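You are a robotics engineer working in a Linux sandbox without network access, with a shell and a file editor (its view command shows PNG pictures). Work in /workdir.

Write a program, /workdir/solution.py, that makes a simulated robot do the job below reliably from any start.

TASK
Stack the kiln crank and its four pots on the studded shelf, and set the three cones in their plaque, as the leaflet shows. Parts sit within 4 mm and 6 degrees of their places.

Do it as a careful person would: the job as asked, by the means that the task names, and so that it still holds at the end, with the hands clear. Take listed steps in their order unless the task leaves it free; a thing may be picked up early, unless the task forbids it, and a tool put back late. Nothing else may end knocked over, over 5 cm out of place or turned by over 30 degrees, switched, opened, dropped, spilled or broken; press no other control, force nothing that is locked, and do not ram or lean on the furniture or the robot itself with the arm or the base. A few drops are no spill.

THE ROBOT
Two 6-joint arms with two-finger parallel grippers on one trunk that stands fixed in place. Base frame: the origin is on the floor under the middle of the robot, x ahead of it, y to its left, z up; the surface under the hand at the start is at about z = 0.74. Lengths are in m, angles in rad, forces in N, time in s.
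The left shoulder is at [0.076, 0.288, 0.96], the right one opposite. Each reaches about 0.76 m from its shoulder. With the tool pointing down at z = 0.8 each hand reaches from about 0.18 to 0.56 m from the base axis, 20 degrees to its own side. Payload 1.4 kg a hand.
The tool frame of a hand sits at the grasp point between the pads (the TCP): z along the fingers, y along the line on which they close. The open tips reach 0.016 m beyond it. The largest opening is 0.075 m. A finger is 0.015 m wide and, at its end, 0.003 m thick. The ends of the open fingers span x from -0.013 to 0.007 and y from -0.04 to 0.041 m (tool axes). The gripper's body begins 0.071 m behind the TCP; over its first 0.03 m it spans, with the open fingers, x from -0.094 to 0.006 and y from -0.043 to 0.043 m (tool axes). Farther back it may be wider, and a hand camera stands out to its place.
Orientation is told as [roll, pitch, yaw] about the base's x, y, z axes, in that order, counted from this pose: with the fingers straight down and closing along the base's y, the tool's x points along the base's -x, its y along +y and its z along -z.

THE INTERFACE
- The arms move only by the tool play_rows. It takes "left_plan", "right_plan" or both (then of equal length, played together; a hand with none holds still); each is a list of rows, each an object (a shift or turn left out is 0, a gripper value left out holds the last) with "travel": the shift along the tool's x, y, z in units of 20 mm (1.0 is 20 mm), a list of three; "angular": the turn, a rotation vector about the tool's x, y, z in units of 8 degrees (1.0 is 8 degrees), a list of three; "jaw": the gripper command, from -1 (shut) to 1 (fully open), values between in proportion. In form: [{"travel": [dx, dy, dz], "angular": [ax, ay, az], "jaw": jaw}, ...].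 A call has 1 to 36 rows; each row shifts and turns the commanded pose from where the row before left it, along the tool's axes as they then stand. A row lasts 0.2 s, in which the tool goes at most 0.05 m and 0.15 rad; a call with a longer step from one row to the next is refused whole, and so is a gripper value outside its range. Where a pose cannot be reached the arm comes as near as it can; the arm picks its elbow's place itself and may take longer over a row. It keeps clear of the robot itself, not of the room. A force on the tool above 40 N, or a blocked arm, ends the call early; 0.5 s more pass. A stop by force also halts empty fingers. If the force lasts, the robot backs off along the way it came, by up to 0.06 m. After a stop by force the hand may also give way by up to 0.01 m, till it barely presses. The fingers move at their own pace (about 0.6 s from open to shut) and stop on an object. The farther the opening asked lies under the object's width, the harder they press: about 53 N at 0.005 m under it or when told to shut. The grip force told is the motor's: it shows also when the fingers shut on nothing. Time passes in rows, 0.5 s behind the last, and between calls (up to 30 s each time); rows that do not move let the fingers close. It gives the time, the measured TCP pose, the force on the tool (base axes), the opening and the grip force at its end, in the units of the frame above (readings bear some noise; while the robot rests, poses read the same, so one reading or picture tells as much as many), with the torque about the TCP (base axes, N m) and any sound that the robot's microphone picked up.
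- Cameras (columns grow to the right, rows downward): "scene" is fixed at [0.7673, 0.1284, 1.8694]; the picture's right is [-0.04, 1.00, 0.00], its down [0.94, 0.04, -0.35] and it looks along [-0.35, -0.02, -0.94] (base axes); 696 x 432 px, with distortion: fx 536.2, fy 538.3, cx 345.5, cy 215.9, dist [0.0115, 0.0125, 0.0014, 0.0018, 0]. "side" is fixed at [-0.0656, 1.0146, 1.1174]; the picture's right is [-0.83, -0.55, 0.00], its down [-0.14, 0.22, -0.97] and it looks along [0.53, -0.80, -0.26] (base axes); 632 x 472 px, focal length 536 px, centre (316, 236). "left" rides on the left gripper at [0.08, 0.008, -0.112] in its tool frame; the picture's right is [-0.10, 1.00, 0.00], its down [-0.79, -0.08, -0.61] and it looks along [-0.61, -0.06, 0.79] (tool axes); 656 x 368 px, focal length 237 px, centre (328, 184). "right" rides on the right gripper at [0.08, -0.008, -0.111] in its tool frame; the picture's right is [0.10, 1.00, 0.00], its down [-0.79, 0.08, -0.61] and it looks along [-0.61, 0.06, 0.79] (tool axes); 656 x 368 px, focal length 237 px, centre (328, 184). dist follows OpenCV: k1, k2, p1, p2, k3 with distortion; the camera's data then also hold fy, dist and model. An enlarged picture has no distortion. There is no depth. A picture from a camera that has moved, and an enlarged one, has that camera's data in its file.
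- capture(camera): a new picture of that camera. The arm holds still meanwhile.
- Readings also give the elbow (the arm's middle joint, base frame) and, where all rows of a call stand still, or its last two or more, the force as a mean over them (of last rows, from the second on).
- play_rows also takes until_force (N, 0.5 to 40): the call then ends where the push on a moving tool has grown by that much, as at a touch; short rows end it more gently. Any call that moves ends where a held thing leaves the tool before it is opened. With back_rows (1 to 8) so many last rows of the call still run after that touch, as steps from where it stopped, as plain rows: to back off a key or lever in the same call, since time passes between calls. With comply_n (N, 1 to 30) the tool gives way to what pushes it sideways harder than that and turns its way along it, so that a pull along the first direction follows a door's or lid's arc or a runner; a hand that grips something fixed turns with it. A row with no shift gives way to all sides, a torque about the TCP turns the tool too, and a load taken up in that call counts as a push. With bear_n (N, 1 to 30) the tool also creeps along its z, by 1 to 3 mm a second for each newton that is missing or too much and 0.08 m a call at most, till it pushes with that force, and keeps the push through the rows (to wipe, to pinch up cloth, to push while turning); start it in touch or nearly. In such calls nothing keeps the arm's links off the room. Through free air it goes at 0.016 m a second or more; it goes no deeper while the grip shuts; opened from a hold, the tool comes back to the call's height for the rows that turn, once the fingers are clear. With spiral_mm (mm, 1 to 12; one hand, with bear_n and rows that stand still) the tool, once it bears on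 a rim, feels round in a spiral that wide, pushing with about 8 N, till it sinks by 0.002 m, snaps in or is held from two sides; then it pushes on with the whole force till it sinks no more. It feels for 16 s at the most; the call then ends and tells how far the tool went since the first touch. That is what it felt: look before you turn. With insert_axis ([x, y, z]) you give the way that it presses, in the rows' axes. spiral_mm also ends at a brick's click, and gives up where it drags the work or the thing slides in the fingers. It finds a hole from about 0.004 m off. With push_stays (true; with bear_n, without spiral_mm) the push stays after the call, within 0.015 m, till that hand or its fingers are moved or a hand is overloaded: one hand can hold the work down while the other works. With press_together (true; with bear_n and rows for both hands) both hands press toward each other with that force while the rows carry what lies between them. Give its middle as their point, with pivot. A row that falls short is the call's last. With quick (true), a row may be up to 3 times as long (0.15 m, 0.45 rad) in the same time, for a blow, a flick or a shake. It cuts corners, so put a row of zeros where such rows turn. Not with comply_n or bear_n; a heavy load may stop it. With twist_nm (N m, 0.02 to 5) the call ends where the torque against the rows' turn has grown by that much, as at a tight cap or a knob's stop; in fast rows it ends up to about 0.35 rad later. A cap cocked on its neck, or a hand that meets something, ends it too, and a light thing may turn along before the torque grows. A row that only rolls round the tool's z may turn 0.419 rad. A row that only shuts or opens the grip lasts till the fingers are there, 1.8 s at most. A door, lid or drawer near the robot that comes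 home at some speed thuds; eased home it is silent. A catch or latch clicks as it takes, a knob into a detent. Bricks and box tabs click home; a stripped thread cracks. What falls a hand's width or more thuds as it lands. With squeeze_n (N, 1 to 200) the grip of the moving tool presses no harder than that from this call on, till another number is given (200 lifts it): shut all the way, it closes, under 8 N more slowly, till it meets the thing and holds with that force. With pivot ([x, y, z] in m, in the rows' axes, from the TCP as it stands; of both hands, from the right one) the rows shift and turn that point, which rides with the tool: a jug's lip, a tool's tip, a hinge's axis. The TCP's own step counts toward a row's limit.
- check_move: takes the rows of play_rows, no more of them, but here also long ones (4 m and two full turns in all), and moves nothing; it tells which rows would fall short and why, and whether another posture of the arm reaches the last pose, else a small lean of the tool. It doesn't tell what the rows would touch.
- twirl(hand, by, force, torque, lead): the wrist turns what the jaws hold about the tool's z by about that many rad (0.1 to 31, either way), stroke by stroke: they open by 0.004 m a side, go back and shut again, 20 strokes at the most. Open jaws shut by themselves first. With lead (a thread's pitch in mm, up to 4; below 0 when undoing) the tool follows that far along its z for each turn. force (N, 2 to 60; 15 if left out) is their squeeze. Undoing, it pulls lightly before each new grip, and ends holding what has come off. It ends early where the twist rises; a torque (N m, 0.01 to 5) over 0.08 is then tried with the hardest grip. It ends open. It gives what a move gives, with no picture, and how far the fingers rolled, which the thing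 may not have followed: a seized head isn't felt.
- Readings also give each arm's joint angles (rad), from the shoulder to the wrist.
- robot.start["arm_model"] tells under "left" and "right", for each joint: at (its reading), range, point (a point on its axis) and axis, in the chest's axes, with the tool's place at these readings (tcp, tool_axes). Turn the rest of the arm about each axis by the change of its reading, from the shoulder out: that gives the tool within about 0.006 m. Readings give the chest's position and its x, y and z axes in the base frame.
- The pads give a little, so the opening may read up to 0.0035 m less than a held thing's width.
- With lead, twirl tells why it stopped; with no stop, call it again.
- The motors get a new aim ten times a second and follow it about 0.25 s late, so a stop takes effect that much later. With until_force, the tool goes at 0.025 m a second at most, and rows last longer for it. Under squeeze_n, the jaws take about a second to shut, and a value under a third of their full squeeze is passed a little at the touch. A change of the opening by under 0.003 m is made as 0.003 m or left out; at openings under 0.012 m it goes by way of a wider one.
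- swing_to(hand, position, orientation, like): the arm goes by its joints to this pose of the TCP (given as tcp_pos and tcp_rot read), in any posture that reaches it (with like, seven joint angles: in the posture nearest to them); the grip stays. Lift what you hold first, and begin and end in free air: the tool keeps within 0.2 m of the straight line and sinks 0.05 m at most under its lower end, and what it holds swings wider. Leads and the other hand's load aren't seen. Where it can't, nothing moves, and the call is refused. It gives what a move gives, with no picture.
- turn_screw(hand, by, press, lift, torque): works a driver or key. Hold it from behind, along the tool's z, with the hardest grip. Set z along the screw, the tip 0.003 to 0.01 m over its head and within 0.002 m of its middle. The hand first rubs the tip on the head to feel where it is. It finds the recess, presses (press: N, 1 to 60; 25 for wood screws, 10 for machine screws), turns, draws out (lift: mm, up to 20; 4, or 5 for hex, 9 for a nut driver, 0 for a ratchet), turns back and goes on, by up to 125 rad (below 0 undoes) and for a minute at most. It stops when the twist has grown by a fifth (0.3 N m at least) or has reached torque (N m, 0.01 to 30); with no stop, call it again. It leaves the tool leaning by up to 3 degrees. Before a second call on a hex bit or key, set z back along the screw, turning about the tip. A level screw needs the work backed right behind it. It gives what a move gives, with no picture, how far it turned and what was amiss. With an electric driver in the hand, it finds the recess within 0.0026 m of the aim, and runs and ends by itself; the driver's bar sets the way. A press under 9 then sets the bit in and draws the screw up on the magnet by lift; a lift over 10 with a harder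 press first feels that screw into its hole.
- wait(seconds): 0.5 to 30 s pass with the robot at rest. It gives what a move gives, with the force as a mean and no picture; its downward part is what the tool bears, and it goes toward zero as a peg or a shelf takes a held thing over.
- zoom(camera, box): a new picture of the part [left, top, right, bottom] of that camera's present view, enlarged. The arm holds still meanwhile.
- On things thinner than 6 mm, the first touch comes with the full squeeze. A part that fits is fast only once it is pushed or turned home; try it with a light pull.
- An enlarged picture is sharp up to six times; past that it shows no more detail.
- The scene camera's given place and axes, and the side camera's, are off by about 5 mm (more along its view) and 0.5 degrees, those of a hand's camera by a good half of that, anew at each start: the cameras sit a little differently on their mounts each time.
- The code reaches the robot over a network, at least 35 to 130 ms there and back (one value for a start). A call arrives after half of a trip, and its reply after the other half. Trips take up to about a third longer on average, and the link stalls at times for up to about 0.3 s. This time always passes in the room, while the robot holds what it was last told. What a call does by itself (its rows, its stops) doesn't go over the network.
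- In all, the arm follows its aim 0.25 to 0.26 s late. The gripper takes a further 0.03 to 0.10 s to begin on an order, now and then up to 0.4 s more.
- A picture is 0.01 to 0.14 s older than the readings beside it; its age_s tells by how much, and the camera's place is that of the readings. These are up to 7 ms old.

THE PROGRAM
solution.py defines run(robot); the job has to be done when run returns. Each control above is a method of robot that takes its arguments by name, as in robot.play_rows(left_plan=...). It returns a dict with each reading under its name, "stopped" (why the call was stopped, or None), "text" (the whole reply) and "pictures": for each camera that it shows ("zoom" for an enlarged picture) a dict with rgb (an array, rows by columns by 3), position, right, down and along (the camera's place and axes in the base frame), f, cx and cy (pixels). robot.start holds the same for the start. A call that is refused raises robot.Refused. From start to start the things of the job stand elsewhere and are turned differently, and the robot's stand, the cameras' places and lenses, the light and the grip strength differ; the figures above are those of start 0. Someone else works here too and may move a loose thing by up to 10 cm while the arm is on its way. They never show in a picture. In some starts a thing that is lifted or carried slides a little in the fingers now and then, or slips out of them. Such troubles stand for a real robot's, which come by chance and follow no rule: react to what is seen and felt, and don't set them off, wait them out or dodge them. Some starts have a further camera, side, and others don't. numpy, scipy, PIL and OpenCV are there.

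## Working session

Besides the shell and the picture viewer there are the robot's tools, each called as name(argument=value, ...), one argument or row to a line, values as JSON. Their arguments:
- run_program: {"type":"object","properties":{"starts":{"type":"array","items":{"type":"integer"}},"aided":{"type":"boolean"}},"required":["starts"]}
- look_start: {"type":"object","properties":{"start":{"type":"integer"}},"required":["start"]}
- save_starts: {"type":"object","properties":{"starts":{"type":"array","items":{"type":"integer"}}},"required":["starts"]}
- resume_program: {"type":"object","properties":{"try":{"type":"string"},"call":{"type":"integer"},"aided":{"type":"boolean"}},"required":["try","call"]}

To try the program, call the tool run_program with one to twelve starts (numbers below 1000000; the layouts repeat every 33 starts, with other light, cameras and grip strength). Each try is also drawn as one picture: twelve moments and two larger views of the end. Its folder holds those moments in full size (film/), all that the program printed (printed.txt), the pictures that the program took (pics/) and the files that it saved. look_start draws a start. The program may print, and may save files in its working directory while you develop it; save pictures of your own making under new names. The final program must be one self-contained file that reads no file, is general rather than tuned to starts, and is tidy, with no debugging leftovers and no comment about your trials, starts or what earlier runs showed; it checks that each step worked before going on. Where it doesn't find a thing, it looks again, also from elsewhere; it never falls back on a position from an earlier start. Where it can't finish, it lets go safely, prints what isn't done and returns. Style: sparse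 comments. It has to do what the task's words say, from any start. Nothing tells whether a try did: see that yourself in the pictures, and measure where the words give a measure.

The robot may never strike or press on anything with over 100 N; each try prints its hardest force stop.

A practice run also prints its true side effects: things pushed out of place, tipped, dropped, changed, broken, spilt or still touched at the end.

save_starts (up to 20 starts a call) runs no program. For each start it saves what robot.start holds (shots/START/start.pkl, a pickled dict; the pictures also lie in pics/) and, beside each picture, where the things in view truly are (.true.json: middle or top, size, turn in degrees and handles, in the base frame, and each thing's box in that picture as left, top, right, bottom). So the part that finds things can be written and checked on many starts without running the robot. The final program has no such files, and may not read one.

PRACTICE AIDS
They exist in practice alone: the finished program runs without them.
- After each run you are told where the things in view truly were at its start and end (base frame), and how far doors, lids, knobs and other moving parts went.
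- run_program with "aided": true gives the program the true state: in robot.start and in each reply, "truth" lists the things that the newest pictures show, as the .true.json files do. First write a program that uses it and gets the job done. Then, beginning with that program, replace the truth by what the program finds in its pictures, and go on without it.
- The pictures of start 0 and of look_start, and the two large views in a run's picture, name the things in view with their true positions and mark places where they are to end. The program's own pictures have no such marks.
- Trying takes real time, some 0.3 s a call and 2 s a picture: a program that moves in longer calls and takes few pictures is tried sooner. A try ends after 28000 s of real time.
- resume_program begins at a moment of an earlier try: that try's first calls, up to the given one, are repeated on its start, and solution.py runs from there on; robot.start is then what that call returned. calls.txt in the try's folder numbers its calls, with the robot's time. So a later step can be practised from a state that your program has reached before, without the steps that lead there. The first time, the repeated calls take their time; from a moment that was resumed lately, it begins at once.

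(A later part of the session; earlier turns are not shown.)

```bash
cd /workdir && cat src/kin.py src/shapes.py
```

```text
import math
import numpy as np
import cv2
from scipy.spatial import ConvexHull
from scipy.spatial.transform import Rotation

R0 = np.diag([-1.0, 1.0, -1.0])
UP = np.array([0.0, 0.0, 1.0])
SIDE = {'left': 1.0, 'right': -1.0}
UPPER, FORE, BEND, WRIST, SHOULDER = 0.264, 0.25224, 0.24017, 0.074, 0.02
TO_WRIST = np.array([-0.044, 0.0, -0.1663])
LOW = np.array([-2.5, -1.535, 0.035, -1.535, -1.535, -2.059])
HIGH = np.array([2.5, 2.059, 3.054, 1.535, 1.535, 2.059])


def rx(a):
    c, s = math.cos(a), math.sin(a)
    return np.array([[1, 0, 0], [0, c, -s], [0, s, c]])


def ry(a):
    c, s = math.cos(a), math.sin(a)
    return np.array([[c, 0, s], [0, 1, 0], [-s, 0, c]])


def rz(a):
    c, s = math.cos(a), math.sin(a)
    return np.array([[c, -s, 0], [s, c, 0], [0, 0, 1]])


def exp(v):
    return cv2.Rodrigues(np.asarray(v, float))[0]


def log(R):
    return Rotation.from_matrix(R).as_rotvec()


def unit(v):
    return v / np.linalg.norm(v)


def wrap(a, period=2 * math.pi):
    return (a + period / 2) % period - period / 2


def tool_rot(yaw, tilt=0.0, roll=0.0):
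    """Tool axes with the fingers leaning toward yaw by tilt."""
    return rz(yaw) @ ry(-tilt) @ rx(roll) @ R0


def read_rot(rpy):
    return rz(rpy[2]) @ ry(rpy[1]) @ rx(rpy[0]) @ R0


def arm_root(hand):
    return np.array([0.06, 0.3 * SIDE[hand], 0.96])


def chain(hand, q):
    """Joint points, joint axes, tool place and tool axes at the six joint angles."""
    A = rz(q[0])
    out, across = A[:, 0], A[:, 1]
    root = arm_root(hand)
    shoulder = root + SHOULDER * out
    elbow = shoulder + UPPER * (math.sin(q[1]) * out + math.cos(q[1]) * UP)
    a = q[1] + q[2] - BEND
    wrist = elbow + FORE * (math.sin(a) * out + math.cos(a) * UP)
    B = A @ ry(q[1] + q[2] + q[3] - math.pi)
    centre = wrist - WRIST * B[:, 2]
    C = B @ rx(q[4])
    R = C @ rz(q[5]) @ R0
    points = np.array([root, shoulder, elbow, wrist, centre, centre])
    axes = np.array([UP, across, across, across, B[:, 0], C[:, 2]])
    return points, axes, centre - R @ TO_WRIST, R


def fk(hand, q):
    return chain(hand, q)[2:]


def jacobian(hand, q):
    points, axes, p, _ = chain(hand, q)
    return np.vstack([np.cross(axes, p - points).T, axes.T])


def ik(hand, p, R):
    """Joint angles for a tool pose (elbow up), or None where it is too far."""
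    d = p + R @ TO_WRIST - arm_root(hand)
    az = math.atan2(d[1], d[0])
    M = rz(-az) @ R @ R0
    lean = math.atan2(M[0, 2], M[2, 2])
    sway = -math.asin(max(-1.0, min(1.0, M[1, 2])))
    roll = math.atan2(M[1, 0], M[1, 1])
    u = math.hypot(d[0], d[1]) - SHOULDER + WRIST * math.sin(lean)
    v = d[2] + WRIST * math.cos(lean)
    c = (u * u + v * v - UPPER ** 2 - FORE ** 2) / (2 * UPPER * FORE)
    if abs(c) > 1:
        return None
    e = math.acos(c)
    q1 = math.atan2(u, v) - math.atan2(FORE * math.sin(e), UPPER + FORE * math.cos(e))
    return np.array([az, q1, e + BEND, lean + math.pi - q1 - e - BEND, sway, roll])


def read_joints(hand, reply):
    j, s = reply[hand + '_joint angles'], SIDE[hand]
    return np.array([-s * j[0], j[1], j[3], j[4], s * (j[5] - math.pi / 2), s * j[6]])
from kin import *

TABLE = 0.74
PAINT = 0.0013  # the table's coat hides this much of what stands on it
STEP = 0.0006
RING = 0.072
PLATE = 0.012
THIRDS = [math.pi / 2 + k * 2 * math.pi / 3 for k in range(3)]
STUDS = [RING * np.array([math.cos(a), math.sin(a), 0.0]) for a in THIRDS]


def polygon(r, n, turn=0.0, at=(0.0, 0.0)):
    a = turn + np.arange(n) * 2 * math.pi / n
    return np.c_[np.cos(a), np.sin(a)] * r + np.asarray(at)[:2]


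def oblong(hx, hy, at=(0.0, 0.0), turn=0.0):
    corners = np.array([[hx, hy], [-hx, hy], [-hx, -hy], [hx, -hy]])
    return corners @ rz(turn)[:2, :2].T + np.asarray(at)[:2]


def lifted(xy, z):
    return np.c_[xy, np.full(len(xy), z)]


class Solid:
    """The convex hull of some points, as planes."""

    def __init__(self, corners):
        self.corners = np.asarray(corners, float)
        planes = ConvexHull(self.corners).equations
        self.planes = planes[np.unique(planes.round(5), axis=0, return_index=True)[1]]
        self.middle = (self.corners.min(0) + self.corners.max(0)) / 2
        self.radius = np.linalg.norm(self.corners - self.middle, axis=1).max()

    def depth(self, pts):
        """Distance outside (a lower bound near corners), negative inside."""
        return (pts @ self.planes[:, :3].T + self.planes[:, 3]).max(1)

    def hides(self, eye, pts, grow):
        """Which sight lines from eye to pts pass through the solid."""
        ray = pts - eye
        length = np.linalg.norm(ray, axis=1)
        along = np.clip(ray @ (self.middle - eye) / length ** 2, 0, 1)
        near = np.linalg.norm(eye + along[:, None] * ray - self.middle, axis=1) < self.radius + 0.005
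        if near.any():
            start = self.planes[:, :3] @ eye + self.planes[:, 3] - grow
            rate = ray[near] @ self.planes[:, :3].T
            t = -start / np.where(np.abs(rate) < 1e-12, 1e-12, rate)
            enter = np.maximum(np.where(rate < 0, t, -1e9).max(1), 0)
            leave = np.minimum(np.where(rate >= 0, t, 1e9).min(1), 1)
            near[near] = enter < leave
        return near


class Shape:
    """Edges, turned walls and convex solids of a part, in its own frame (origin under its middle)."""

    def __init__(self):
        self.rows, self.walls, self.balls, self.solids = [], [], [], []

    def line(self, a, b, ink=0.0, trim=0.0):
        a, b = np.asarray(a, float), np.asarray(b, float)
        length, d = np.linalg.norm(b - a), unit(b - a)
        s = np.arange(trim + STEP / 2, length - trim, STEP)[:, None]
        self.rows.append(np.c_[a + s * d, np.tile(d, (len(s), 1)), np.full(len(s), ink)])

    def outline(self, xy, z, ink=0.0, trim=0.001):
        pts = lifted(xy, z)
        for a, b in zip(pts, np.roll(pts, -1, 0)):
            self.line(a, b, ink, trim)

    def arc(self, at, z, r, first=0.0, last=2 * math.pi, ink=0.0):
        a = np.arange(first, last, STEP / r)
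        c, s = np.cos(a), np.sin(a)
        self.rows.append(np.c_[at[0] + r * c, at[1] + r * s, 0 * a + z, -s, c, 0 * a, 0 * a + ink])

    def prism(self, xy, z0, z1, top=None):
        self.solids.append(Solid(np.vstack([lifted(xy, z0), lifted(xy if top is None else top, z1)])))

    def turned(self, at, z0, z1, r0, r1):
        self.walls.append((at[0], at[1], z0, z1, r0, r1))
        self.prism(polygon(r0, 14, 0, at), z0, z1, polygon(r1, 14, 0, at))

    def slab(self, hx, hy, height, corner, at=(0.0, 0.0)):
        inner = oblong(hx - corner, hy - corner, at)
        for z in (0.0, height):
            self.outline(oblong(hx, hy, at), z, trim=corner)
        for k, c in enumerate(inner):
            self.arc(c, height, corner, k * math.pi / 2, (k + 1) * math.pi / 2)
        self.prism(np.vstack([polygon(corner, 8, 0, c) for c in inner]), 0, height)

    def peg(self, at, z0, z1, z2, r, tip):
        self.turned(at, z0, z1, r, r)
        self.turned(at, z1, z2, r, tip)
        self.arc(at, z0, r)
        self.arc(at, z2, tip)

    def done(self):
        self.edges = np.vstack(self.rows)
        corners = np.vstack([s.corners for s in self.solids])
        self.height = corners[:, 2].max()
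        self.radius = np.hypot(corners[:, 0], corners[:, 1]).max()
        return self

    def contours(self, eye):
        """Edge samples (point, tangent, ink width), with the outlines of round walls as seen from eye."""
        rows = [self.edges]
        for x, y, z0, z1, r0, r1 in self.walls:
            z = np.arange(z0 + STEP / 2, z1, STEP)
            slope = (r1 - r0) / (z1 - z0)
            r = r0 + slope * (z - z0)
            c = (r0 + slope * (eye[2] - z0)) / max(math.hypot(eye[0] - x, eye[1] - y), 1e-6)
            for sign in (1, -1) if abs(c) < 1 else ():
                a = math.atan2(eye[1] - y, eye[0] - x) + sign * math.acos(c)
                d = unit(np.array([slope * math.cos(a), slope * math.sin(a), 1.0]))
                rows.append(np.c_[x + r * math.cos(a), y + r * math.sin(a), z, np.tile(d, (len(z), 1)), 0 * z])
        for z, r, squash, z0, z1 in self.balls:
            scale = np.array([r, r, r * squash])
            e = (eye - z * UP) / scale
            u = unit(np.cross(e, [0.3, 0.2, 0.1]))
            v = unit(np.cross(e, u))
            a = np.arange(0, 2 * math.pi, STEP / r)[:, None]
            pts = (e / (e @ e) + math.sqrt(1 - 1 / (e @ e)) * (np.cos(a) * u + np.sin(a) * v)) * scale + z * UP
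            tan = (np.cos(a) * v - np.sin(a) * u) * scale / r
            rows.append(np.c_[pts, tan, 0 * a][(pts[:, 2] > z0) & (pts[:, 2] < z1)])
        return np.vstack(rows)


def make_shelf(hx=0.1, hy=0.113, shift=-0.021, top=PLATE, circle=0.0315, ring=RING, place=-0.102, px=0.0495, py=0.0185,
               r=0.0055, tip=0.0028, z1=0.007, z2=0.012):
    s = Shape()
    s.slab(hx, hy, top, 0.008, (0, shift))
    s.arc((0, 0), top, circle, ink=0.001)
    s.outline(oblong(px, py, (0, place)), top, ink=0.001, trim=0.002)
    for at in STUDS:
        s.peg(at * ring / RING, top, top + z1, top + z2, r, tip)
    return s.done()


def make_pillar(body, r=0.0125, peg=0.0055, tip=0.0028, z1=0.015, z2=0.02):
    s = Shape()
    s.turned((0, 0), 0, body, r, r)
    s.arc((0, 0), 0, r)
    s.arc((0, 0), body, r)
    s.peg((0, 0), body, body + z1, body + z2, peg, tip)
    return s.done()


def make_pot(height, r, inner):
    s = Shape()
    s.turned((0, 0), 0, height, r, r)
    for z, radius in ((0, r), (height, r), (height, inner)):
        s.arc((0, 0), z, radius)
    return s.done()


def make_bowl(height=0.04, r=0.027, middle=0.02, squash=1.0, rim=0.02, inner=0.018):
    s = Shape()
    s.balls.append((middle, r, squash, 0.002, height - 0.001))
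    s.arc((0, 0), height, inner)
    s.arc((0, 0), height, rim)
    levels = np.linspace(0, height, 6)
    radii = r * np.sqrt(np.clip(1 - ((levels - middle) / (r * squash)) ** 2, 0.1, 1))
    s.solids.append(Solid(np.vstack([lifted(polygon(a, 12), z) for z, a in zip(levels, radii)])))
    return s.done()


def make_setter(top=PLATE, hub=0.031, half=0.011, eye=0.015, hole=0.0066, ring=RING):
    s = Shape()
    s.prism(polygon(hub, 20), 0, top)
    gap, neck = math.asin(half / hub) + 0.04, math.asin(half / eye) + 0.08
    for a, at in zip(THIRDS, STUDS):
        at = at * ring / RING
        s.prism(oblong(ring / 2, half, at / 2, a), 0, top)
        s.prism(polygon(eye, 14, 0, at), 0, top)
        s.arc(at, top, hole)
        for z in (0, top):
            s.arc((0, 0), z, hub, a + gap, a + 2 * math.pi / 3 - gap)
            s.arc(at, z, eye, a - math.pi + neck, a + math.pi - neck)
            for y in (half, -half):
                s.line(rz(a) @ [hub, y, z], rz(a) @ [ring - 0.0115, y, z])
    return s.done()


def make_holder(hx, hy, top, pitch, socket, shift=0.0):
    s = Shape()
    s.slab(hx, hy, top, 0.003)
    for k in (-1, 0, 1):
        s.outline(polygon(socket, 3, -math.pi / 2, (k * pitch, shift)), top)
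    return s.done()


def make_cone(height=0.055, foot=0.009, tip=0.0035):
    s = Shape()
    low, high = polygon(foot, 3, -math.pi / 2), polygon(tip, 3, -math.pi / 2)
    s.prism(low, 0, height, high)
    s.outline(low, 0)
    s.outline(high, height, trim=0.0005)
    for a, b in zip(lifted(low, 0), lifted(high, height)):
        s.line(a, b)
    return s.done()


class Body:
    """A shape at a pose in the room."""

    def __init__(self, kind, shape, p, R=None):
        self.kind, self.shape = kind, shape
        self.p, self.R = np.array(p, float), np.eye(3) if R is None else np.array(R, float)

    @property
    def yaw(self):
        return math.atan2(self.R[1, 0], self.R[0, 0])

    def at(self, local):
        return np.asarray(local) @ self.R.T + self.p

    def local(self, pts):
        return (np.asarray(pts) - self.p) @ self.R

    def copy(self, p=None, R=None):
        return Body(self.kind, self.shape, self.p if p is None else p, self.R if R is None else R)
```

```bash
cd /workdir && cat src/vision.py src/arm.py
```

```text
from shapes import *


def lookup(image, uv):
    """Bilinear values of an image at an array of pixel places."""
    flat = uv.reshape(-1, 2).astype(np.float32)
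    count = len(flat)
    if count == 0:
        return np.zeros(uv.shape[:-1] + image.shape[2:], np.float32)
    flat = np.vstack([flat, np.zeros((-count % 1024, 2), np.float32)]).reshape(-1, 1024, 2)
    out = cv2.remap(image, flat, None, cv2.INTER_LINEAR, borderMode=cv2.BORDER_REPLICATE)
    return out.reshape((-1,) + image.shape[2:])[:count].reshape(uv.shape[:-1] + image.shape[2:])


class Eye:
    """A camera pose; R holds the picture's right, down and along as columns."""

    def __init__(self, p, R):
        self.p, self.R = np.array(p, float), np.array(R, float)


def eye_of(picture):
    u, _, vt = np.linalg.svd(np.c_[picture['right'], picture['down'], picture['along']])
    return Eye(picture['position'], u @ vt)


class View:
    """One undistorted picture, taken from an eye."""

    def __init__(self, picture, eye):
        self.eye, self.f = eye, float(picture['f'])
        self.centre = np.array([picture['cx'], picture['cy']]) - 0.5
        self.rgb = np.ascontiguousarray(picture['rgb'][:, :, :3]).astype(np.float32)
        self.size = np.array(self.rgb.shape[1::-1])
        self.lab = cv2.cvtColor(cv2.GaussianBlur(self.rgb, (0, 0), 0.8) / 255, cv2.COLOR_RGB2Lab)
        self.maps = {}

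    def pixels(self, c):
        return self.centre + self.f * c[..., :2] / np.maximum(c[..., 2:], 1e-3)

    def project(self, pts):
        return self.pixels((np.asarray(pts) - self.eye.p) @ self.eye.R)

    def inside(self, uv, border=3):
        return ((uv > border) & (uv < self.size - 1 - border)).all(-1)

    def on_level(self, uv, z):
        d = np.c_[(np.atleast_2d(uv) - self.centre) / self.f, np.ones(len(np.atleast_2d(uv)))] @ self.eye.R.T
        return self.eye.p + d * ((z - self.eye.p[2]) / d[:, 2:])

    def edge_map(self, spread):
        """Edge strength in eight directions, stacked downward and smeared by some pixels."""
        spread = max(1, int(round(spread)))
        if spread not in self.maps:
            gx, gy = (cv2.Sobel(self.lab, cv2.CV_32F, *d, scale=0.125) for d in ((1, 0), (0, 1)))
            xx, yy, xy = (gx * gx).sum(2), (gy * gy).sum(2), (gx * gy).sum(2)
            size, angle = np.sqrt(xx + yy), 0.5 * np.arctan2(2 * xy, xx - yy)
            size = size ** 2 / (size ** 2 + 9)
            disc = cv2.getStructuringElement(cv2.MORPH_ELLIPSE, (2 * (spread // 2) + 1,) * 2)
            layers = [size * np.cos(angle - k * math.pi / 8) ** 12 for k in range(8)]
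            layers = np.array([cv2.GaussianBlur(cv2.dilate(a, disc), (0, 0), 0.6 * spread) for a in layers], np.float32)
            self.maps[spread] = np.vstack(layers - 0.7 * layers.mean(0))
        return self.maps[spread]


def hidden(eye, pts, blockers, owner=None):
    """Which points lie behind a body; the gripper's solids count a little larger than they are."""
    out = np.zeros(len(pts), bool)
    for b in blockers:
        e, local = b.local(eye.p), b.local(pts)
        grow = 0.001 if b.kind == 'gripper' else -0.00025
        for solid in b.shape.solids:
            out |= solid.hides(e, local, grow)
    return out


class Trace:
    """The edge samples of one body that one view should show."""

    def __init__(self, view, body, blockers, gap=4.0):
        self.view, self.body = view, body
        rows = body.shape.contours(body.local(view.eye.p))
        self.pts, self.tan, self.ink = rows[:, :3], rows[:, 3:6], rows[:, 6]
        self.pts += np.clip(TABLE + PAINT - body.at(self.pts)[:, 2:], 0, PAINT) * body.R[2]
        uv, _, depth, stretch = self.image()
        walked = np.floor(np.cumsum(np.minimum(stretch * STEP / gap, 1)))
        self.keep(view.inside(uv) & (depth > 0.03) & (np.diff(walked, prepend=-1) > 0))
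        if len(self.pts):
            self.keep(~hidden(view.eye, body.at(self.pts), [body] + [b for b in blockers if b is not body]))

    def keep(self, mask):
        self.pts, self.tan, self.ink = self.pts[mask], self.tan[mask], self.ink[mask]

    def image(self):
        """Pixels, edge normals, depths and pixels per metre along the edge."""
        v = self.view
        c = (self.body.at(self.pts) - v.eye.p) @ v.eye.R
        t = self.tan @ self.body.R.T @ v.eye.R
        z = np.maximum(c[:, 2:], 1e-3)
        d = v.f * (t[:, :2] - c[:, :2] * t[:, 2:] / z) / z
        stretch = np.linalg.norm(d, axis=1) + 1e-9
        return v.pixels(c), np.c_[-d[:, 1], d[:, 0]] / stretch[:, None], c[:, 2], stretch

    def match(self, reach):
        """Looks along each normal for the best edge (or ink line) within reach pixels."""
        uv, n, depth, _ = self.image()
        reach = int(math.ceil(reach))
        t = np.arange(-reach - 1, reach + 2.0)
        side = np.array([-1.5, 0, 1.5])[None, None, :, None] * np.c_[n[:, 1], -n[:, 0]][:, None, None]
        line = uv[:, None, None] + t[None, :, None, None] * n[:, None, None] + side
        half = np.where(self.ink > 0, self.ink * self.view.f / depth * 0.5 + 1.5, 0.75)
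        off = half[:, None, None, None] * n[:, None, None]
        a, b = (lookup(self.view.lab, line + s * off).mean(2) for s in (1, -1))
        g = np.linalg.norm(a - b, axis=2) / 1.5
        inked = self.ink > 0
        if inked.any():
            mid = lookup(self.view.lab, line[inked]).mean(2)
            g[inked] = np.maximum((a[inked] + b[inked])[..., 0] / 2 - mid[..., 0], 0) / 2
        lo, mid, hi = g[:, :-2], g[:, 1:-1], g[:, 2:]
        worth = (mid >= lo) * (mid > hi) * mid / (mid + 4) * np.exp(-(t[1:-1] / reach) ** 2 * 1.2)
        k = worth.argmax(1)
        lo, mid, hi, worth = (x[np.arange(len(k)), k] for x in (lo, mid, hi, worth))
        shift = t[1:-1][k] + np.clip(0.5 * (lo - hi) / np.minimum(lo - 2 * mid + hi, -1e-6), -0.5, 0.5)
        self.found, self.normal = uv + shift[:, None] * n, n
        self.weight = (worth > 0) * mid ** 2 / (mid ** 2 + 4)

    def misses(self):
        return ((self.found - self.view.project(self.body.at(self.pts))) * self.normal).sum(1)

    def slopes(self, about):
        """Change of each sample along its normal, in pixels, for a shift of the body and a turn about a point."""
        v, world = self.view, self.body.at(self.pts)
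        c = (world - v.eye.p) @ v.eye.R
        g = np.c_[self.normal, -(self.normal * c[:, :2]).sum(1) / c[:, 2]] * (v.f / c[:, 2:]) @ v.eye.R.T
        return np.c_[g, np.cross(world - about, g)], c[:, 2]


def spread_of(shift=0.0, lift=0.0, lean=0.0, turn=0.0):
    """A square root of a pose covariance, with a column for each freedom."""
    sizes = np.array([shift, shift, lift, lean, lean, turn])
    return np.diag(sizes)[:, sizes > 0]


class Fit:
    """Moves an eye and some loose bodies, each within its spread, till their edges lie on the pictures' edges."""

    def __init__(self, views, bodies, loose, eye_spread, blockers=(), riders=(), gap=4.0):
        self.views, self.bodies, self.eye, self.gap = views, list(bodies), views[0].eye, gap
        self.blockers, self.riders = list(bodies) + list(blockers), list(riders)
        self.spreads = [(self.eye, eye_spread)] + list(loose.items())
        self.slots, count = {}, 0
        for thing, spread in self.spreads:
            self.slots[thing] = (slice(count, count + spread.shape[1]), spread)
            count += spread.shape[1]
        self.x = np.zeros(count)
        self.home = {t: (t.p.copy(), t.R.copy()) for t in list(self.slots) + self.riders}
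        self.trace()

    def trace(self):
        traces = (Trace(v, b, self.blockers, self.gap) for v in self.views for b in self.bodies)
        self.traces = [t for t in traces if len(t.pts)]

    def twist(self, thing):
        if thing not in self.slots:
            return np.zeros(6)
        part, spread = self.slots[thing]
        return spread @ self.x[part]

    def place(self):
        for thing, (p, R) in self.home.items():
            d = self.twist(thing)
            thing.p, thing.R = p + d[:3], exp(d[3:]) @ R
        p, R = self.home[self.eye]
        turn = self.eye.R @ R.T
        for b in self.riders:
            b.p, b.R = self.eye.p + turn @ (b.p - p), turn @ b.R

    def sweep(self, thing, twists, spread, bodies=None):
        """Tries many twists of the eye or of one body, keeps the best and returns its score."""
        chosen = bodies or ([b for b in self.bodies if b not in self.riders] if thing is self.eye else [thing])
        turns = Rotation.from_rotvec(twists[:, 3:]).as_matrix().astype(np.float32)
        score, count = np.zeros(len(twists)), 1e-6
        traces = [t for t in self.traces if t.body in chosen]
        skip = 1 + sum(len(t.pts) for t in traces) * len(twists) // 2500000
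        for t in traces:
            v, (_, n, _, _) = t.view, t.image()
            arm = (t.body.at(t.pts[::skip]) - thing.p).astype(np.float32)
            if thing is self.eye:
                c = (arm - twists[:, None, :3].astype(np.float32)) @ (turns @ v.eye.R.astype(np.float32))
            else:
                c = (arm @ turns.transpose(0, 2, 1) + (thing.p - v.eye.p + twists[:, None, :3])) @ v.eye.R
            uv = v.pixels(c)
            seen = v.inside(uv, 1)
            uv[..., 1] += np.round(np.arctan2(n[::skip, 1], n[::skip, 0]) * 8 / math.pi) % 8 * v.size[1]
            score += (lookup(v.edge_map(spread), uv * seen[..., None]) * seen).sum(1)
            count += len(arm)
        part, factor = self.slots[thing]
        steps = twists @ np.linalg.pinv(factor).T
        best = np.argmax(score / count - 0.002 * ((steps + self.x[part]) ** 2).sum(1))
        self.x[part] += steps[best]
        self.place()
        self.trace()
        return score[best] / count

    def settle(self, reaches=(6, 4, 3, 2)):
        self.info = np.eye(len(self.x))
        for i, reach in enumerate(reaches):
            if i == len(reaches) - 2:
                self.trace()
            for t in self.traces:
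                t.match(reach)
            for cut in (1.0, 0.6, 0.4):
                self.info, pull = np.eye(len(self.x)), -self.x
                for t in self.traces:
                    J = np.zeros((len(t.pts), len(self.x)))
                    slopes, depth = t.slopes(self.eye.p)
                    if t.body not in self.riders:
                        part, spread = self.slots[self.eye]
                        J[:, part] = -slopes @ spread
                    if t.body in self.slots:
                        part, spread = self.slots[t.body]
                        J[:, part] = t.slopes(t.body.p)[0] @ spread
                    r = t.misses()
                    w = t.weight / (1 + (r / (cut * reach)) ** 2) ** 2 / (1.5 + (0.0005 * t.view.f / depth) ** 2)
                    self.info += J.T @ (w[:, None] * J)
                    pull = pull + J.T @ (w * r)
                self.x = self.x + np.linalg.solve(self.info, pull)
                self.place()
        return self

    def covariance(self, thing):
        part, spread = self.slots[thing]
        return spread @ np.linalg.inv(self.info)[part, part] @ spread.T

    def support(self, bodies=None):
        """The share of the edge samples that lie on a clear edge, and their number."""
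        good, count = 0.0, 0
        for t in self.traces:
            if bodies is None or t.body in bodies:
                t.match(3)
                slack = 0.9 + 0.0002 * t.view.f / t.image()[2]
                good += (t.weight * (np.abs(t.misses()) < slack)).sum()
                count += len(t.pts)
        return good / max(count, 1), count


def grid(*axes):
    """All combinations of six (half range, step) pairs, as twists."""
    ticks = [np.arange(-round(a[0] / a[1]), round(a[0] / a[1]) + 1) * a[1] if a else np.zeros(1) for a in axes]
    return np.stack(np.meshgrid(*ticks, indexing='ij'), -1).reshape(-1, len(axes))
from vision import *

OPEN = 0.075
BLOCKS = {
    'zero': ([0] * 6, [0.025, 0.02, 0.02, 0.03, 0.03, 0.04]),
    'base': ([0] * 5, [0.015, 0.015, 0.008, 0.015, 0.015]),
    'mount': ([0] * 6, [0.003] * 3 + [0.005] * 3),
    'sag': ([0.0007, 0.0006, 0.0045, 0.01], [0.0006, 0.0006, 0.003, 0.005]),
    'lash': ([0.0018, 0.0006, 0.0004, 0.0004, 0.0004, 0.0005], [0.0008] + [0.0003] * 5),
    'rest': ([0] * 6, [0.0006] * 3 + [0.0012] * 3),
}
ENDS = np.cumsum([0] + [len(m) for m, _ in BLOCKS.values()])
PART = {name: slice(a, b) for name, a, b in zip(BLOCKS, ENDS, ENDS[1:])}
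MEANS, SIZES = (np.concatenate(column).astype(float) for column in zip(*BLOCKS.values()))
JITTER = np.array([0.0003] * 3 + [0.0007] * 3)


class Trouble(Exception):
    """A step did not work."""


def weight_torques(points, axes, p, R):
    masses = [(1.4, (points[1] + points[2]) / 2), (1.0, (points[2] + points[3]) / 2), (0.45, points[3]),
              (0.4, points[4] + 0.02 * R[:, 2]), (0.7, p + R @ [-0.044, 0, -0.09])]
    out = []
    for j in range(1, 5):
        moment = sum(m * (c - points[j]) for m, c in masses[j - 1:])
        out.append(9.81 * (moment[0] * axes[j][1] - moment[1] * axes[j][0]))
    return np.array(out)


def jaw_for(width):
    return float(np.clip(2 * width / OPEN - 1, -1, 1))


class Arm:
    """Moves one arm, and learns from its camera where the hand truly is (a Kalman filter over the arm's faults)."""

    def __init__(self, robot, hand):
        self.robot, self.hand = robot, hand
        self.x, self.P = MEANS.copy(), np.diag(SIZES ** 2)
        self.slack = np.zeros(6)
        self.q = read_joints(hand, robot.start)
        self.read(robot.start)
        self.aim, self.seen_at = self.q.copy(), self.q.copy()
        picture = robot.start['pictures'][hand]
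        eye, (p, R) = eye_of(picture), fk(hand, self.q)
        self.lens = (float(picture['f']), np.array([picture['cx'], picture['cy']]), np.array(picture['rgb'].shape[1::-1]))
        self.camera = (R.T @ (eye.p - p), R.T @ eye.R)
        self.opening = self.width
        self.load = None

    def read(self, reply):
        q = read_joints(self.hand, reply)
        p, R = fk(self.hand, q)
        miss = np.r_[reply[self.hand + '_tcp_pos'] - p, log(read_rot(reply[self.hand + '_tcp_rot']) @ R.T)]
        w = np.array([8.0] * 3 + [1.0] * 3)
        J = jacobian(self.hand, q) * w[:, None]
        q = q + np.linalg.solve(J.T @ J + 0.3 * np.eye(6), J.T @ (miss * w))
        self.take_up(q)
        self.width, self.squeeze = reply[self.hand + '_width'], reply[self.hand + '_finger_force']
        self.force = np.array(reply.get(self.hand + '_mean force', reply[self.hand + '_force']))

    def take_up(self, q):
        self.slack = np.clip(self.slack - (q - self.q) / (MEANS[PART['lash']] + 0.0005), -1, 1)
        self.q = q

    def bend(self, q, x):
        d = x[PART['zero']] + x[PART['lash']] * self.slack
        d[1:5] += x[PART['sag']] * weight_torques(*chain(self.hand, q))
        return d

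    def frame(self, x):
        """The turn and shift from the arm's own frame to the room's."""
        base, root = x[PART['base']], arm_root(self.hand)
        turn = exp([base[3], base[4], 0.0])
        return turn, root + base[:3] - turn @ root

    def links(self, q):
        """The true joint points, joint axes and tool pose at these readings."""
        points, axes, p, R = chain(self.hand, q + self.bend(q, self.x))
        turn, shift = self.frame(self.x)
        return points @ turn.T + shift, axes @ turn.T, turn @ p + shift, turn @ R

    def tool(self, x=None):
        x = self.x if x is None else x
        p, R = fk(self.hand, self.q + self.bend(self.q, x))
        (turn, shift), rest = self.frame(x), x[PART['rest']]
        return turn @ p + shift + rest[:3], exp(rest[3:]) @ turn @ R

    def lens_pose(self, x=None):
        """The camera's pose in the tool's frame."""
        mount = (self.x if x is None else x)[PART['mount']]
        return self.camera[0] + mount[:3], exp(mount[3:]) @ self.camera[1]

    def eye(self, x=None):
        (p, R), (at, axes) = self.tool(x), self.lens_pose(x)
        return Eye(p + R @ at, R @ axes)

    def joints(self, p, R, exact=True):
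        """The readings at which the tool truly has this pose, or None."""
        turn, shift = self.frame(self.x)
        if exact:
            rest = self.x[PART['rest']]
            p, R = p - rest[:3], exp(-rest[3:]) @ R
        q = ik(self.hand, turn.T @ (p - shift), turn.T @ R)
        if q is None:
            return None
        q = q - self.x[PART['zero']]
        return q + self.x[PART['zero']] - self.bend(q, self.x) if exact else q

    def expect(self):
        """The camera pose that the model expects, a square root of its covariance, and its slopes."""
        keep, rest = math.exp(-np.abs(self.q - self.seen_at).max() / 0.4), PART['rest']
        self.seen_at = self.q.copy()
        self.x[rest] *= keep
        self.P[rest] *= keep
        self.P[:, rest] *= keep
        self.P[rest, rest] += np.diag((1 - keep ** 2) * SIZES[rest] ** 2)
        eye, J = self.eye(), []
        for step in np.eye(len(self.x)) * 1e-5:
            other = self.eye(self.x + step)
            J.append(np.r_[other.p - eye.p, log(other.R @ eye.R.T)] / 1e-5)
        J = np.array(J).T
        return eye, np.linalg.cholesky(J @ self.P @ J.T + np.diag(JITTER ** 2)), J

    def learn(self, J, root, twist, covariance):
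        S = root @ root.T
        gain = self.P @ J.T @ np.linalg.inv(S)
        self.x = self.x + gain @ twist
        self.P = self.P - gain @ (S - covariance) @ gain.T

    def play(self, path, width=None, hold=0, pace=1.0, **options):
        """Plays joint waypoints as rows; returns whether all of them ran."""
        if width is not None:
            self.opening = width
        poses, q = [fk(self.hand, self.aim)], self.aim
        for goal in path:
            (p0, A), (p1, B) = poses[-1], fk(self.hand, goal)
            size = max(np.abs(goal - q).max() / 0.1, np.linalg.norm(p1 - p0) / 0.035, np.linalg.norm(log(A.T @ B)) / 0.11)
            n = max(1, math.ceil(size / pace))
            poses += [fk(self.hand, q + (goal - q) * k / n) for k in range(1, n + 1)]
            q = goal
        rows = [{'travel': (A.T @ (p1 - p0) / 0.02).tolist(), 'angular': (np.degrees(log(A.T @ B)) / 8).tolist()}
                for (p0, A), (p1, B) in zip(poses, poses[1:])]
        rows += [{} for _ in range(hold)]
        if width is not None:
            rows[0]['jaw'] = jaw_for(width)
        for first in range(0, len(rows), 36):
            reply = self.robot.play_rows(**{self.hand + '_plan': rows[first:first + 36]}, **options)
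            if reply['stopped'] or any('out of reach' in key for key in reply):
                self.read(reply)
                self.aim = self.q.copy()
                return False
        for goal in path[:-1]:
            self.take_up(goal)
        self.read(reply)
        self.aim = q
        return True

    def grip(self, width, squeeze=200):
        return self.play([], width, hold=1, squeeze_n=squeeze)

    def shift(self, p, R, pace=0.5, **options):
        """A straight move to a true pose that carries the present lag of the joints along."""
        p0, A = self.tool()
        n = max(1, math.ceil(max(np.linalg.norm(p - p0) / 0.015, np.linalg.norm(log(R @ A.T)) / 0.05)))
        path = [self.joints(p0 + (p - p0) * k / n, exp(log(R @ A.T) * k / n) @ A) for k in range(1, n + 1)]
        if any(q is None for q in path):
            raise Trouble('a pose is out of reach')
        lag = np.clip(self.aim - self.q, -0.03, 0.03)
        return self.play([np.clip(q + lag, LOW, HIGH) for q in path], pace=pace, **options)

    def settle(self, p, R, slack=0.0005, tries=8, point=(0, 0, 0), upright=0.001):
        """Nudges the command till a point of the tool stands where that pose puts it; returns the miss."""
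        for left in range(tries, -1, -1):
            at, axes = self.tool()
            miss = p + R @ point - at - axes @ point
            lean = np.linalg.norm(log(R @ axes.T))
            if left == 0 or (math.hypot(*miss[:2]) < slack and abs(miss[2]) < upright and lean < 0.008 + 8 * slack):
                return miss
            if not self.shift(p, R):
                raise Trouble('the arm was stopped')
```

```bash
cd /workdir && cat exp3.py devlib.py viz.py montage.py
```

```text
import sys; sys.path.insert(0,'/workdir'); sys.path.insert(0,'/workdir/src')
from devlib import Rec,project,zoom_at
from arm import *
import pickle
class Tap:
    def __init__(s,robot): s.rec=Rec(robot); s.start=robot.start; s.Refused=robot.Refused
    def __getattr__(s,n): return lambda **kw: s.rec.call(n,**kw)
def gripper_mask(w):
    s=Shape(); s.line((0,0,0),(0,0,0.002))
    for sg in (1,-1):
        s.solids.append(Solid([(x,sg*(w/2+y),z) for x,y,z in [(-0.009,0,0.016),(0.006,0,0.016),(-0.009,0.003,0.016),(0.006,0.003,0.016),(0.008,0,-0.06),(0.008,0.03,-0.06),(-0.075,0,-0.06),(-0.075,0.03,-0.06)]]))
    s.prism(oblong(0.05,0.055,(-0.044,0)),-0.11,-0.056)
    return s.done()
def world():
    DIM=pickle.load(open('/workdir/tmp/dim.pkl','rb'))
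    MK=dict(shelf=make_shelf,tall=make_pillar,short=make_pillar,setter=make_setter,blue=make_pot,pink=make_pot,green=make_pot,yellow=make_bowl,plaque=make_holder,rack=make_holder,cone=make_cone)
    SH={k:MK[k](**DIM[k]) for k in DIM}
    M,_,_=pickle.load(open('/workdir/tmp/map0.pkl','rb')); return [Body(k,SH[k],p,R) for k,p,R in M]
f=open('out.txt','w')
states={}
def look(t,a,B,name,wide=False):
    pic=t.rec.pic(a.hand,name); eye,root,J=a.expect(); v=View(pic,eye); G=Body('gripper',gripper_mask(a.width),*a.tool())
    F=Fit([v],B,{},root,[G],[G],gap=3)
    if wide:
        F.sweep(eye,grid(0,0,0,(0.12,0.02),(0.12,0.02),(0.12,0.02)),6)
    F.sweep(eye,grid((0.008,0.008),(0.008,0.008),(0.008,0.008),(0.04,0.01),(0.04,0.01),(0.04,0.01)),3)
    F.settle((8,6,5,4,3,3,2,2)); a.learn(J,root,F.twist(eye),F.covariance(eye))
    print(name,(F.twist(eye)*1000).round(1),F.support(),file=f); note(a,name)
def note(a,name): e=a.eye(); states[name]=dict(tool=a.tool(),eye=(e.p,e.R),links=a.links(a.q),width=a.width,hand=a.hand)
def go(a,p,R,**kw):
    q=a.joints(np.array(p,float),R); assert q is not None and (q>LOW).all() and (q<HIGH).all(),(p,q)
    ok=a.play([q],**kw)
    if not ok: print('stopped',p,file=f)
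def close(t,a,X,name,k=3):
    e=a.eye(); ref=dict(position=e.p,right=e.R[:,0],down=e.R[:,1],along=e.R[:,2],f=237.3,cx=328,cy=184)
    zoom_at(t.rec,a.hand,X,name,k,ref); note(a,name)
def run(robot):
    t=Tap(robot); B=world(); L,Rr=Arm(t,'left'),Arm(t,'right'); K={b.kind:b for b in B}
    try:
        look(t,L,B,'L0',True); look(t,Rr,B,'R0',True)
        go(L,[0.42,0.25,0.9],tool_rot(0.6,0.1)); look(t,L,B,'L1')
        go(L,[0.5,0.15,0.9],tool_rot(-0.8,0.4)); look(t,L,B,'L2')
        # gripper views
        for i,(R,w) in enumerate([(tool_rot(0,np.pi/2-0.2),0.075),(tool_rot(0,np.pi/2-0.2)@rz(1.57),0.075),(tool_rot(0,np.pi/2-0.2)@rz(-1.57),0.02),(tool_rot(0,np.pi/2-0.2),0.02)]):
            go(L,[0.6,0.3,1.0],R,width=w,hold=3); c=np.array([0.5,0.3,1.03])
            zoom_at(t.rec,'scene',c,'gs%d'%i,2.0); zoom_at(t.rec,'side',c,'gd%d'%i,1.8); note(L,'gs%d'%i)
        for i,w in enumerate((0.075,0.05,0.025,0.0)):
            go(L,[0.4,0.5,0.88],tool_rot(0.5),width=w,hold=4); t.rec.pic('left','f%d'%i,[218,100,438,224]); note(L,'f%d'%i)
        # furniture
        go(L,[0.38,0.1,1.1],tool_rot(-1.2,0.5),width=0.075); t.rec.pic('left','fu0'); note(L,'fu0')
        go(L,[0.5,0.15,1.1],tool_rot(-1.5,0.6)); t.rec.pic('left','fu1'); note(L,'fu1')
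        go(L,[0.45,0.3,1.05],tool_rot(0,0.6)); t.rec.pic('left','fu2'); note(L,'fu2')
        go(L,[0.25,0.1,1.05],tool_rot(-1.2,0.3)); t.rec.pic('left','fu3'); note(L,'fu3')
        # close-ups
        go(L,[0.33,0.2,0.9],tool_rot(-0.3,0.1)); go(L,[0.35,0.2,0.82],tool_rot(-0.3,0.1)); look(t,L,B,'L3'); close(t,L,K['plaque'].p,'plaque0')
        go(L,[0.35,0.24,0.82],tool_rot(-1.3,0.3)); look(t,L,B,'L4'); close(t,L,K['plaque'].p,'plaque1')
        go(L,[0.45,0.24,0.9],tool_rot(0,0.3)); st=K['shelf'].at(STUDS[1]+[0,0,0.02])
        go(L,st+[0,0,0.04],tool_rot(-0.2,0.5)); look(t,L,B,'L5'); close(t,L,st,'stud',6)
        go(L,[0.4,0.35,0.95],tool_rot(0,0.2))
        go(Rr,[0.36,-0.1,0.92],tool_rot(0.9,0.2)); look(t,Rr,B,'R1')
        go(Rr,[0.45,-0.2,0.92],tool_rot(-0.2,0.3)); look(t,Rr,B,'R2')
        y=K['yellow'].p; go(Rr,[0.36,-0.27,0.92],tool_rot(0.2,0.4)); go(Rr,[0.36,-0.28,0.86],tool_rot(0.0,0.6)); look(t,Rr,B,'R3'); close(t,Rr,y+[0,0,0.02],'yellow',3)
        go(Rr,[0.33,-0.2,0.93],tool_rot(0.3,0.4))
        go(Rr,[0.31,-0.02,0.9],tool_rot(0.3,0.5)); go(Rr,[0.31,-0.02,0.85],tool_rot(0.3,0.5)); look(t,Rr,B,'R4'); close(t,Rr,K['rack'].p+[0,0,0.03],'cones0',2.5)
        go(Rr,[0.3,0.02,0.88],tool_rot(1.2,0.5)); look(t,Rr,B,'R5'); close(t,Rr,K['rack'].p+[0,0,0.03],'cones1',2.5); close(t,Rr,np.array([0.306,0.093,0.78]),'pillar',4)
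        zoom_at(t.rec,'side',K['rack'].p+[0,0,0.03],'cones2',6)
    finally:
        t.rec.save(); pickle.dump(states,open('states.pkl','wb')); f.close()
import sys,pickle,time; sys.path.insert(0,'/workdir/src')
from kin import *
np.set_printoptions(precision=4,suppress=True,linewidth=200)
class Rec:
    def __init__(s,robot):
        s.r=robot; s.log=[]; s.start=robot.start; s.Refused=robot.Refused; s.last=robot.start
        s.cmd={h:(np.array(s.start[h+'_tcp_pos']),read_rot(s.start[h+'_tcp_rot'])) for h in SIDE}
    def call(s,name,tag=None,**kw):
        r=getattr(s.r,name)(**kw)
        rr={k:v for k,v in r.items() if k!='pictures'}
        rr['pictures']={c:{k:v for k,v in p.items() if k!='rgb'} for c,p in r.get('pictures',{}).items()}
        if 'time' in r: s.last=r
        s.log.append(dict(name=name,tag=tag,kw=kw,reply=rr,cmd=dict(s.cmd),last={k:v for k,v in s.last.items() if k!='pictures'}))
        return r
    def pose(s,h): return np.array(s.last[h+'_tcp_pos']),read_rot(s.last[h+'_tcp_rot'])
    def rows(s,h,p,R,n=None,v=0.04,w=0.12,jaw=None):
        p0,R0_=s.cmd[h]; dv=log(R0_.T@R)
        n=n or max(1,int(np.ceil(max(np.linalg.norm(p-p0)/v,np.linalg.norm(dv)/w))))
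        rows=[];Rc=R0_
        for i in range(n):
            row=dict(travel=(Rc.T@(p-p0)/n/0.02).tolist(),angular=(np.degrees(dv/n)/8).tolist())
            if jaw is not None: row['jaw']=jaw
            rows.append(row); Rc=Rc@exp(dv/n)
        s.cmd[h]=(np.array(p,float),R)
        return rows
    def go(s,h,p,R,tag=None,n=None,v=0.04,jaw=None,hold=0,**kw):
        rows=s.rows(h,np.array(p,float),R,n=n,v=v,jaw=jaw)+[{}]*hold
        return s.call('play_rows',tag,**{h+'_plan':rows},**kw)
    def err(s,h):
        p,R=s.pose(h); pc,Rc=s.cmd[h]
        return (p-pc)*1000,np.degrees(log(R@Rc.T))
    def pic(s,cam,name,box=None):
        r=s.call('zoom',name,camera=cam,box=box) if box else s.call('capture',name,camera=cam)
        p=r['pictures']['zoom' if box else cam]
        cv2.imwrite(name+'.png',p['rgb'][:,:,::-1]); return p
    def save(s): pickle.dump(s.log,open('log.pkl','wb'))
def project(p,X):
    d=np.atleast_2d(X)-p['position']; z=d@p['along']
    return np.c_[p['cx']+p['f']*(d@p['right'])/z,p['cy']+p['f']*(d@p['down'])/z]
def joint_go(r,h,q,tag=None,jaw=None,step=0.1):
    q0=ik(h,*r.cmd[h]); n=max(1,int(np.ceil(np.abs(q-q0).max()/step)))
    rows=[]
    for i in range(1,n+1): rows+=r.rows(h,*fk(h,q0+(q-q0)*i/n),jaw=jaw)
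    for i in range(0,len(rows),36): x=r.call('play_rows',tag,**{h+'_plan':rows[i:i+36]})
    return x
def park(r,h):
    s=SIDE[h]; p=arm_root(h)+rz(s*1.3)@np.array([0.2,0,0.08])
    joint_go(r,h,ik(h,p,tool_rot(s*1.3)))
def zoom_at(r,cam,X,name,k=6,ref=None):
    p=ref or r.start['pictures'][cam]; H,W=r.start['pictures'][cam]['rgb'].shape[:2]
    u,v=project(p,X)[0]; w,hh=W/k,H/k
    l=int(np.clip(u-w/2,0,W-w)); t=int(np.clip(v-hh/2,0,H-hh))
    return r.pic(cam,name,[l,t,int(l+w),int(t+hh)])
import sys; sys.path.insert(0,'/workdir/src')
from vision import *
def draw(view,traces,k=2,extra=None):
    im=cv2.resize(view.rgb[:,:,::-1].clip(0,255).astype('u1'),None,fx=k,fy=k,interpolation=cv2.INTER_CUBIC)
    for t in traces:
        if t.view is not view: continue
        t.match(3); uv=t.image()[0]; ok=(np.abs(t.misses())<1.2)&(t.weight>0.4)
        for (u,v),o in zip((uv+0.5)*k-0.5,ok): cv2.circle(im,(int(round(u*8)),int(round(v*8))),6,(0,255,0) if o else (0,0,255),-1,cv2.LINE_AA,3)
    return im
def tile(ims,out,cols=2,scale=1):
    h=max(i.shape[0] for i in ims); w=max(i.shape[1] for i in ims); rows=(len(ims)+cols-1)//cols
    M=np.zeros((rows*h,cols*w,3),np.uint8)
    for k,i in enumerate(ims): M[(k//cols)*h:(k//cols)*h+i.shape[0],(k%cols)*w:(k%cols)*w+i.shape[1]]=i
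    if scale!=1: M=cv2.resize(M,None,fx=scale,fy=scale,interpolation=cv2.INTER_AREA)
    cv2.imwrite(out,M)
import sys, cv2, numpy as np
def montage(files, out, cols=3, scale=1.0, labels=None):
    ims=[cv2.imread(f) for f in files]
    h=max(i.shape[0] for i in ims); w=max(i.shape[1] for i in ims)
    rows=(len(ims)+cols-1)//cols
    M=np.zeros((rows*h,cols*w,3),np.uint8)
    for k,i in enumerate(ims):
        i=i.copy()
        cv2.putText(i,(labels[k] if labels else files[k][-28:]),(3,14),cv2.FONT_HERSHEY_SIMPLEX,0.45,(0,255,255),1)
        M[(k//cols)*h:(k//cols)*h+i.shape[0],(k%cols)*w:(k%cols)*w+i.shape[1]]=i
    if scale!=1: M=cv2.resize(M,None,fx=scale,fy=scale,interpolation=cv2.INTER_AREA if scale<1 else cv2.INTER_CUBIC)
    cv2.imwrite(out,M)
if __name__=='__main__':
    montage(sys.argv[4:],sys.argv[1],int(sys.argv[2]),float(sys.argv[3]))
```

```bash
cd /workdir && R=runs/007_start0 && python montage.py tmp/m1.png 2 1 $R/gs0.png $R/gs1.png $R/gs2.png $R/gs3.png && python montage.py tmp/m2.png 2 1 $R/gd0.png $R/gd1.png $R/gd2.png $R/gd3.png && python montage.py tmp/m3.png 2 1 $R/f0.png $R/f1.png $R/f2.png $R/f3.png $R/fu0.png $R/L2.png; cat $R/out.txt
```

```text
L0 [  0.8   3.5  -2.9  18.3 -34.4 -25.5] (np.float32(0.93362564), 1684)
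R0 [  2.3   2.5   6.2 -28.   10.9 -62. ] (np.float32(0.9360783), 1405)
L1 [-3.3  2.4  0.4 -8.6  2.8  0.2] (np.float32(0.9384248), 962)
L2 [ 1.9 -5.5  0.9 -6.9 -0.5 -0.2] (np.float32(0.8910224), 968)
```

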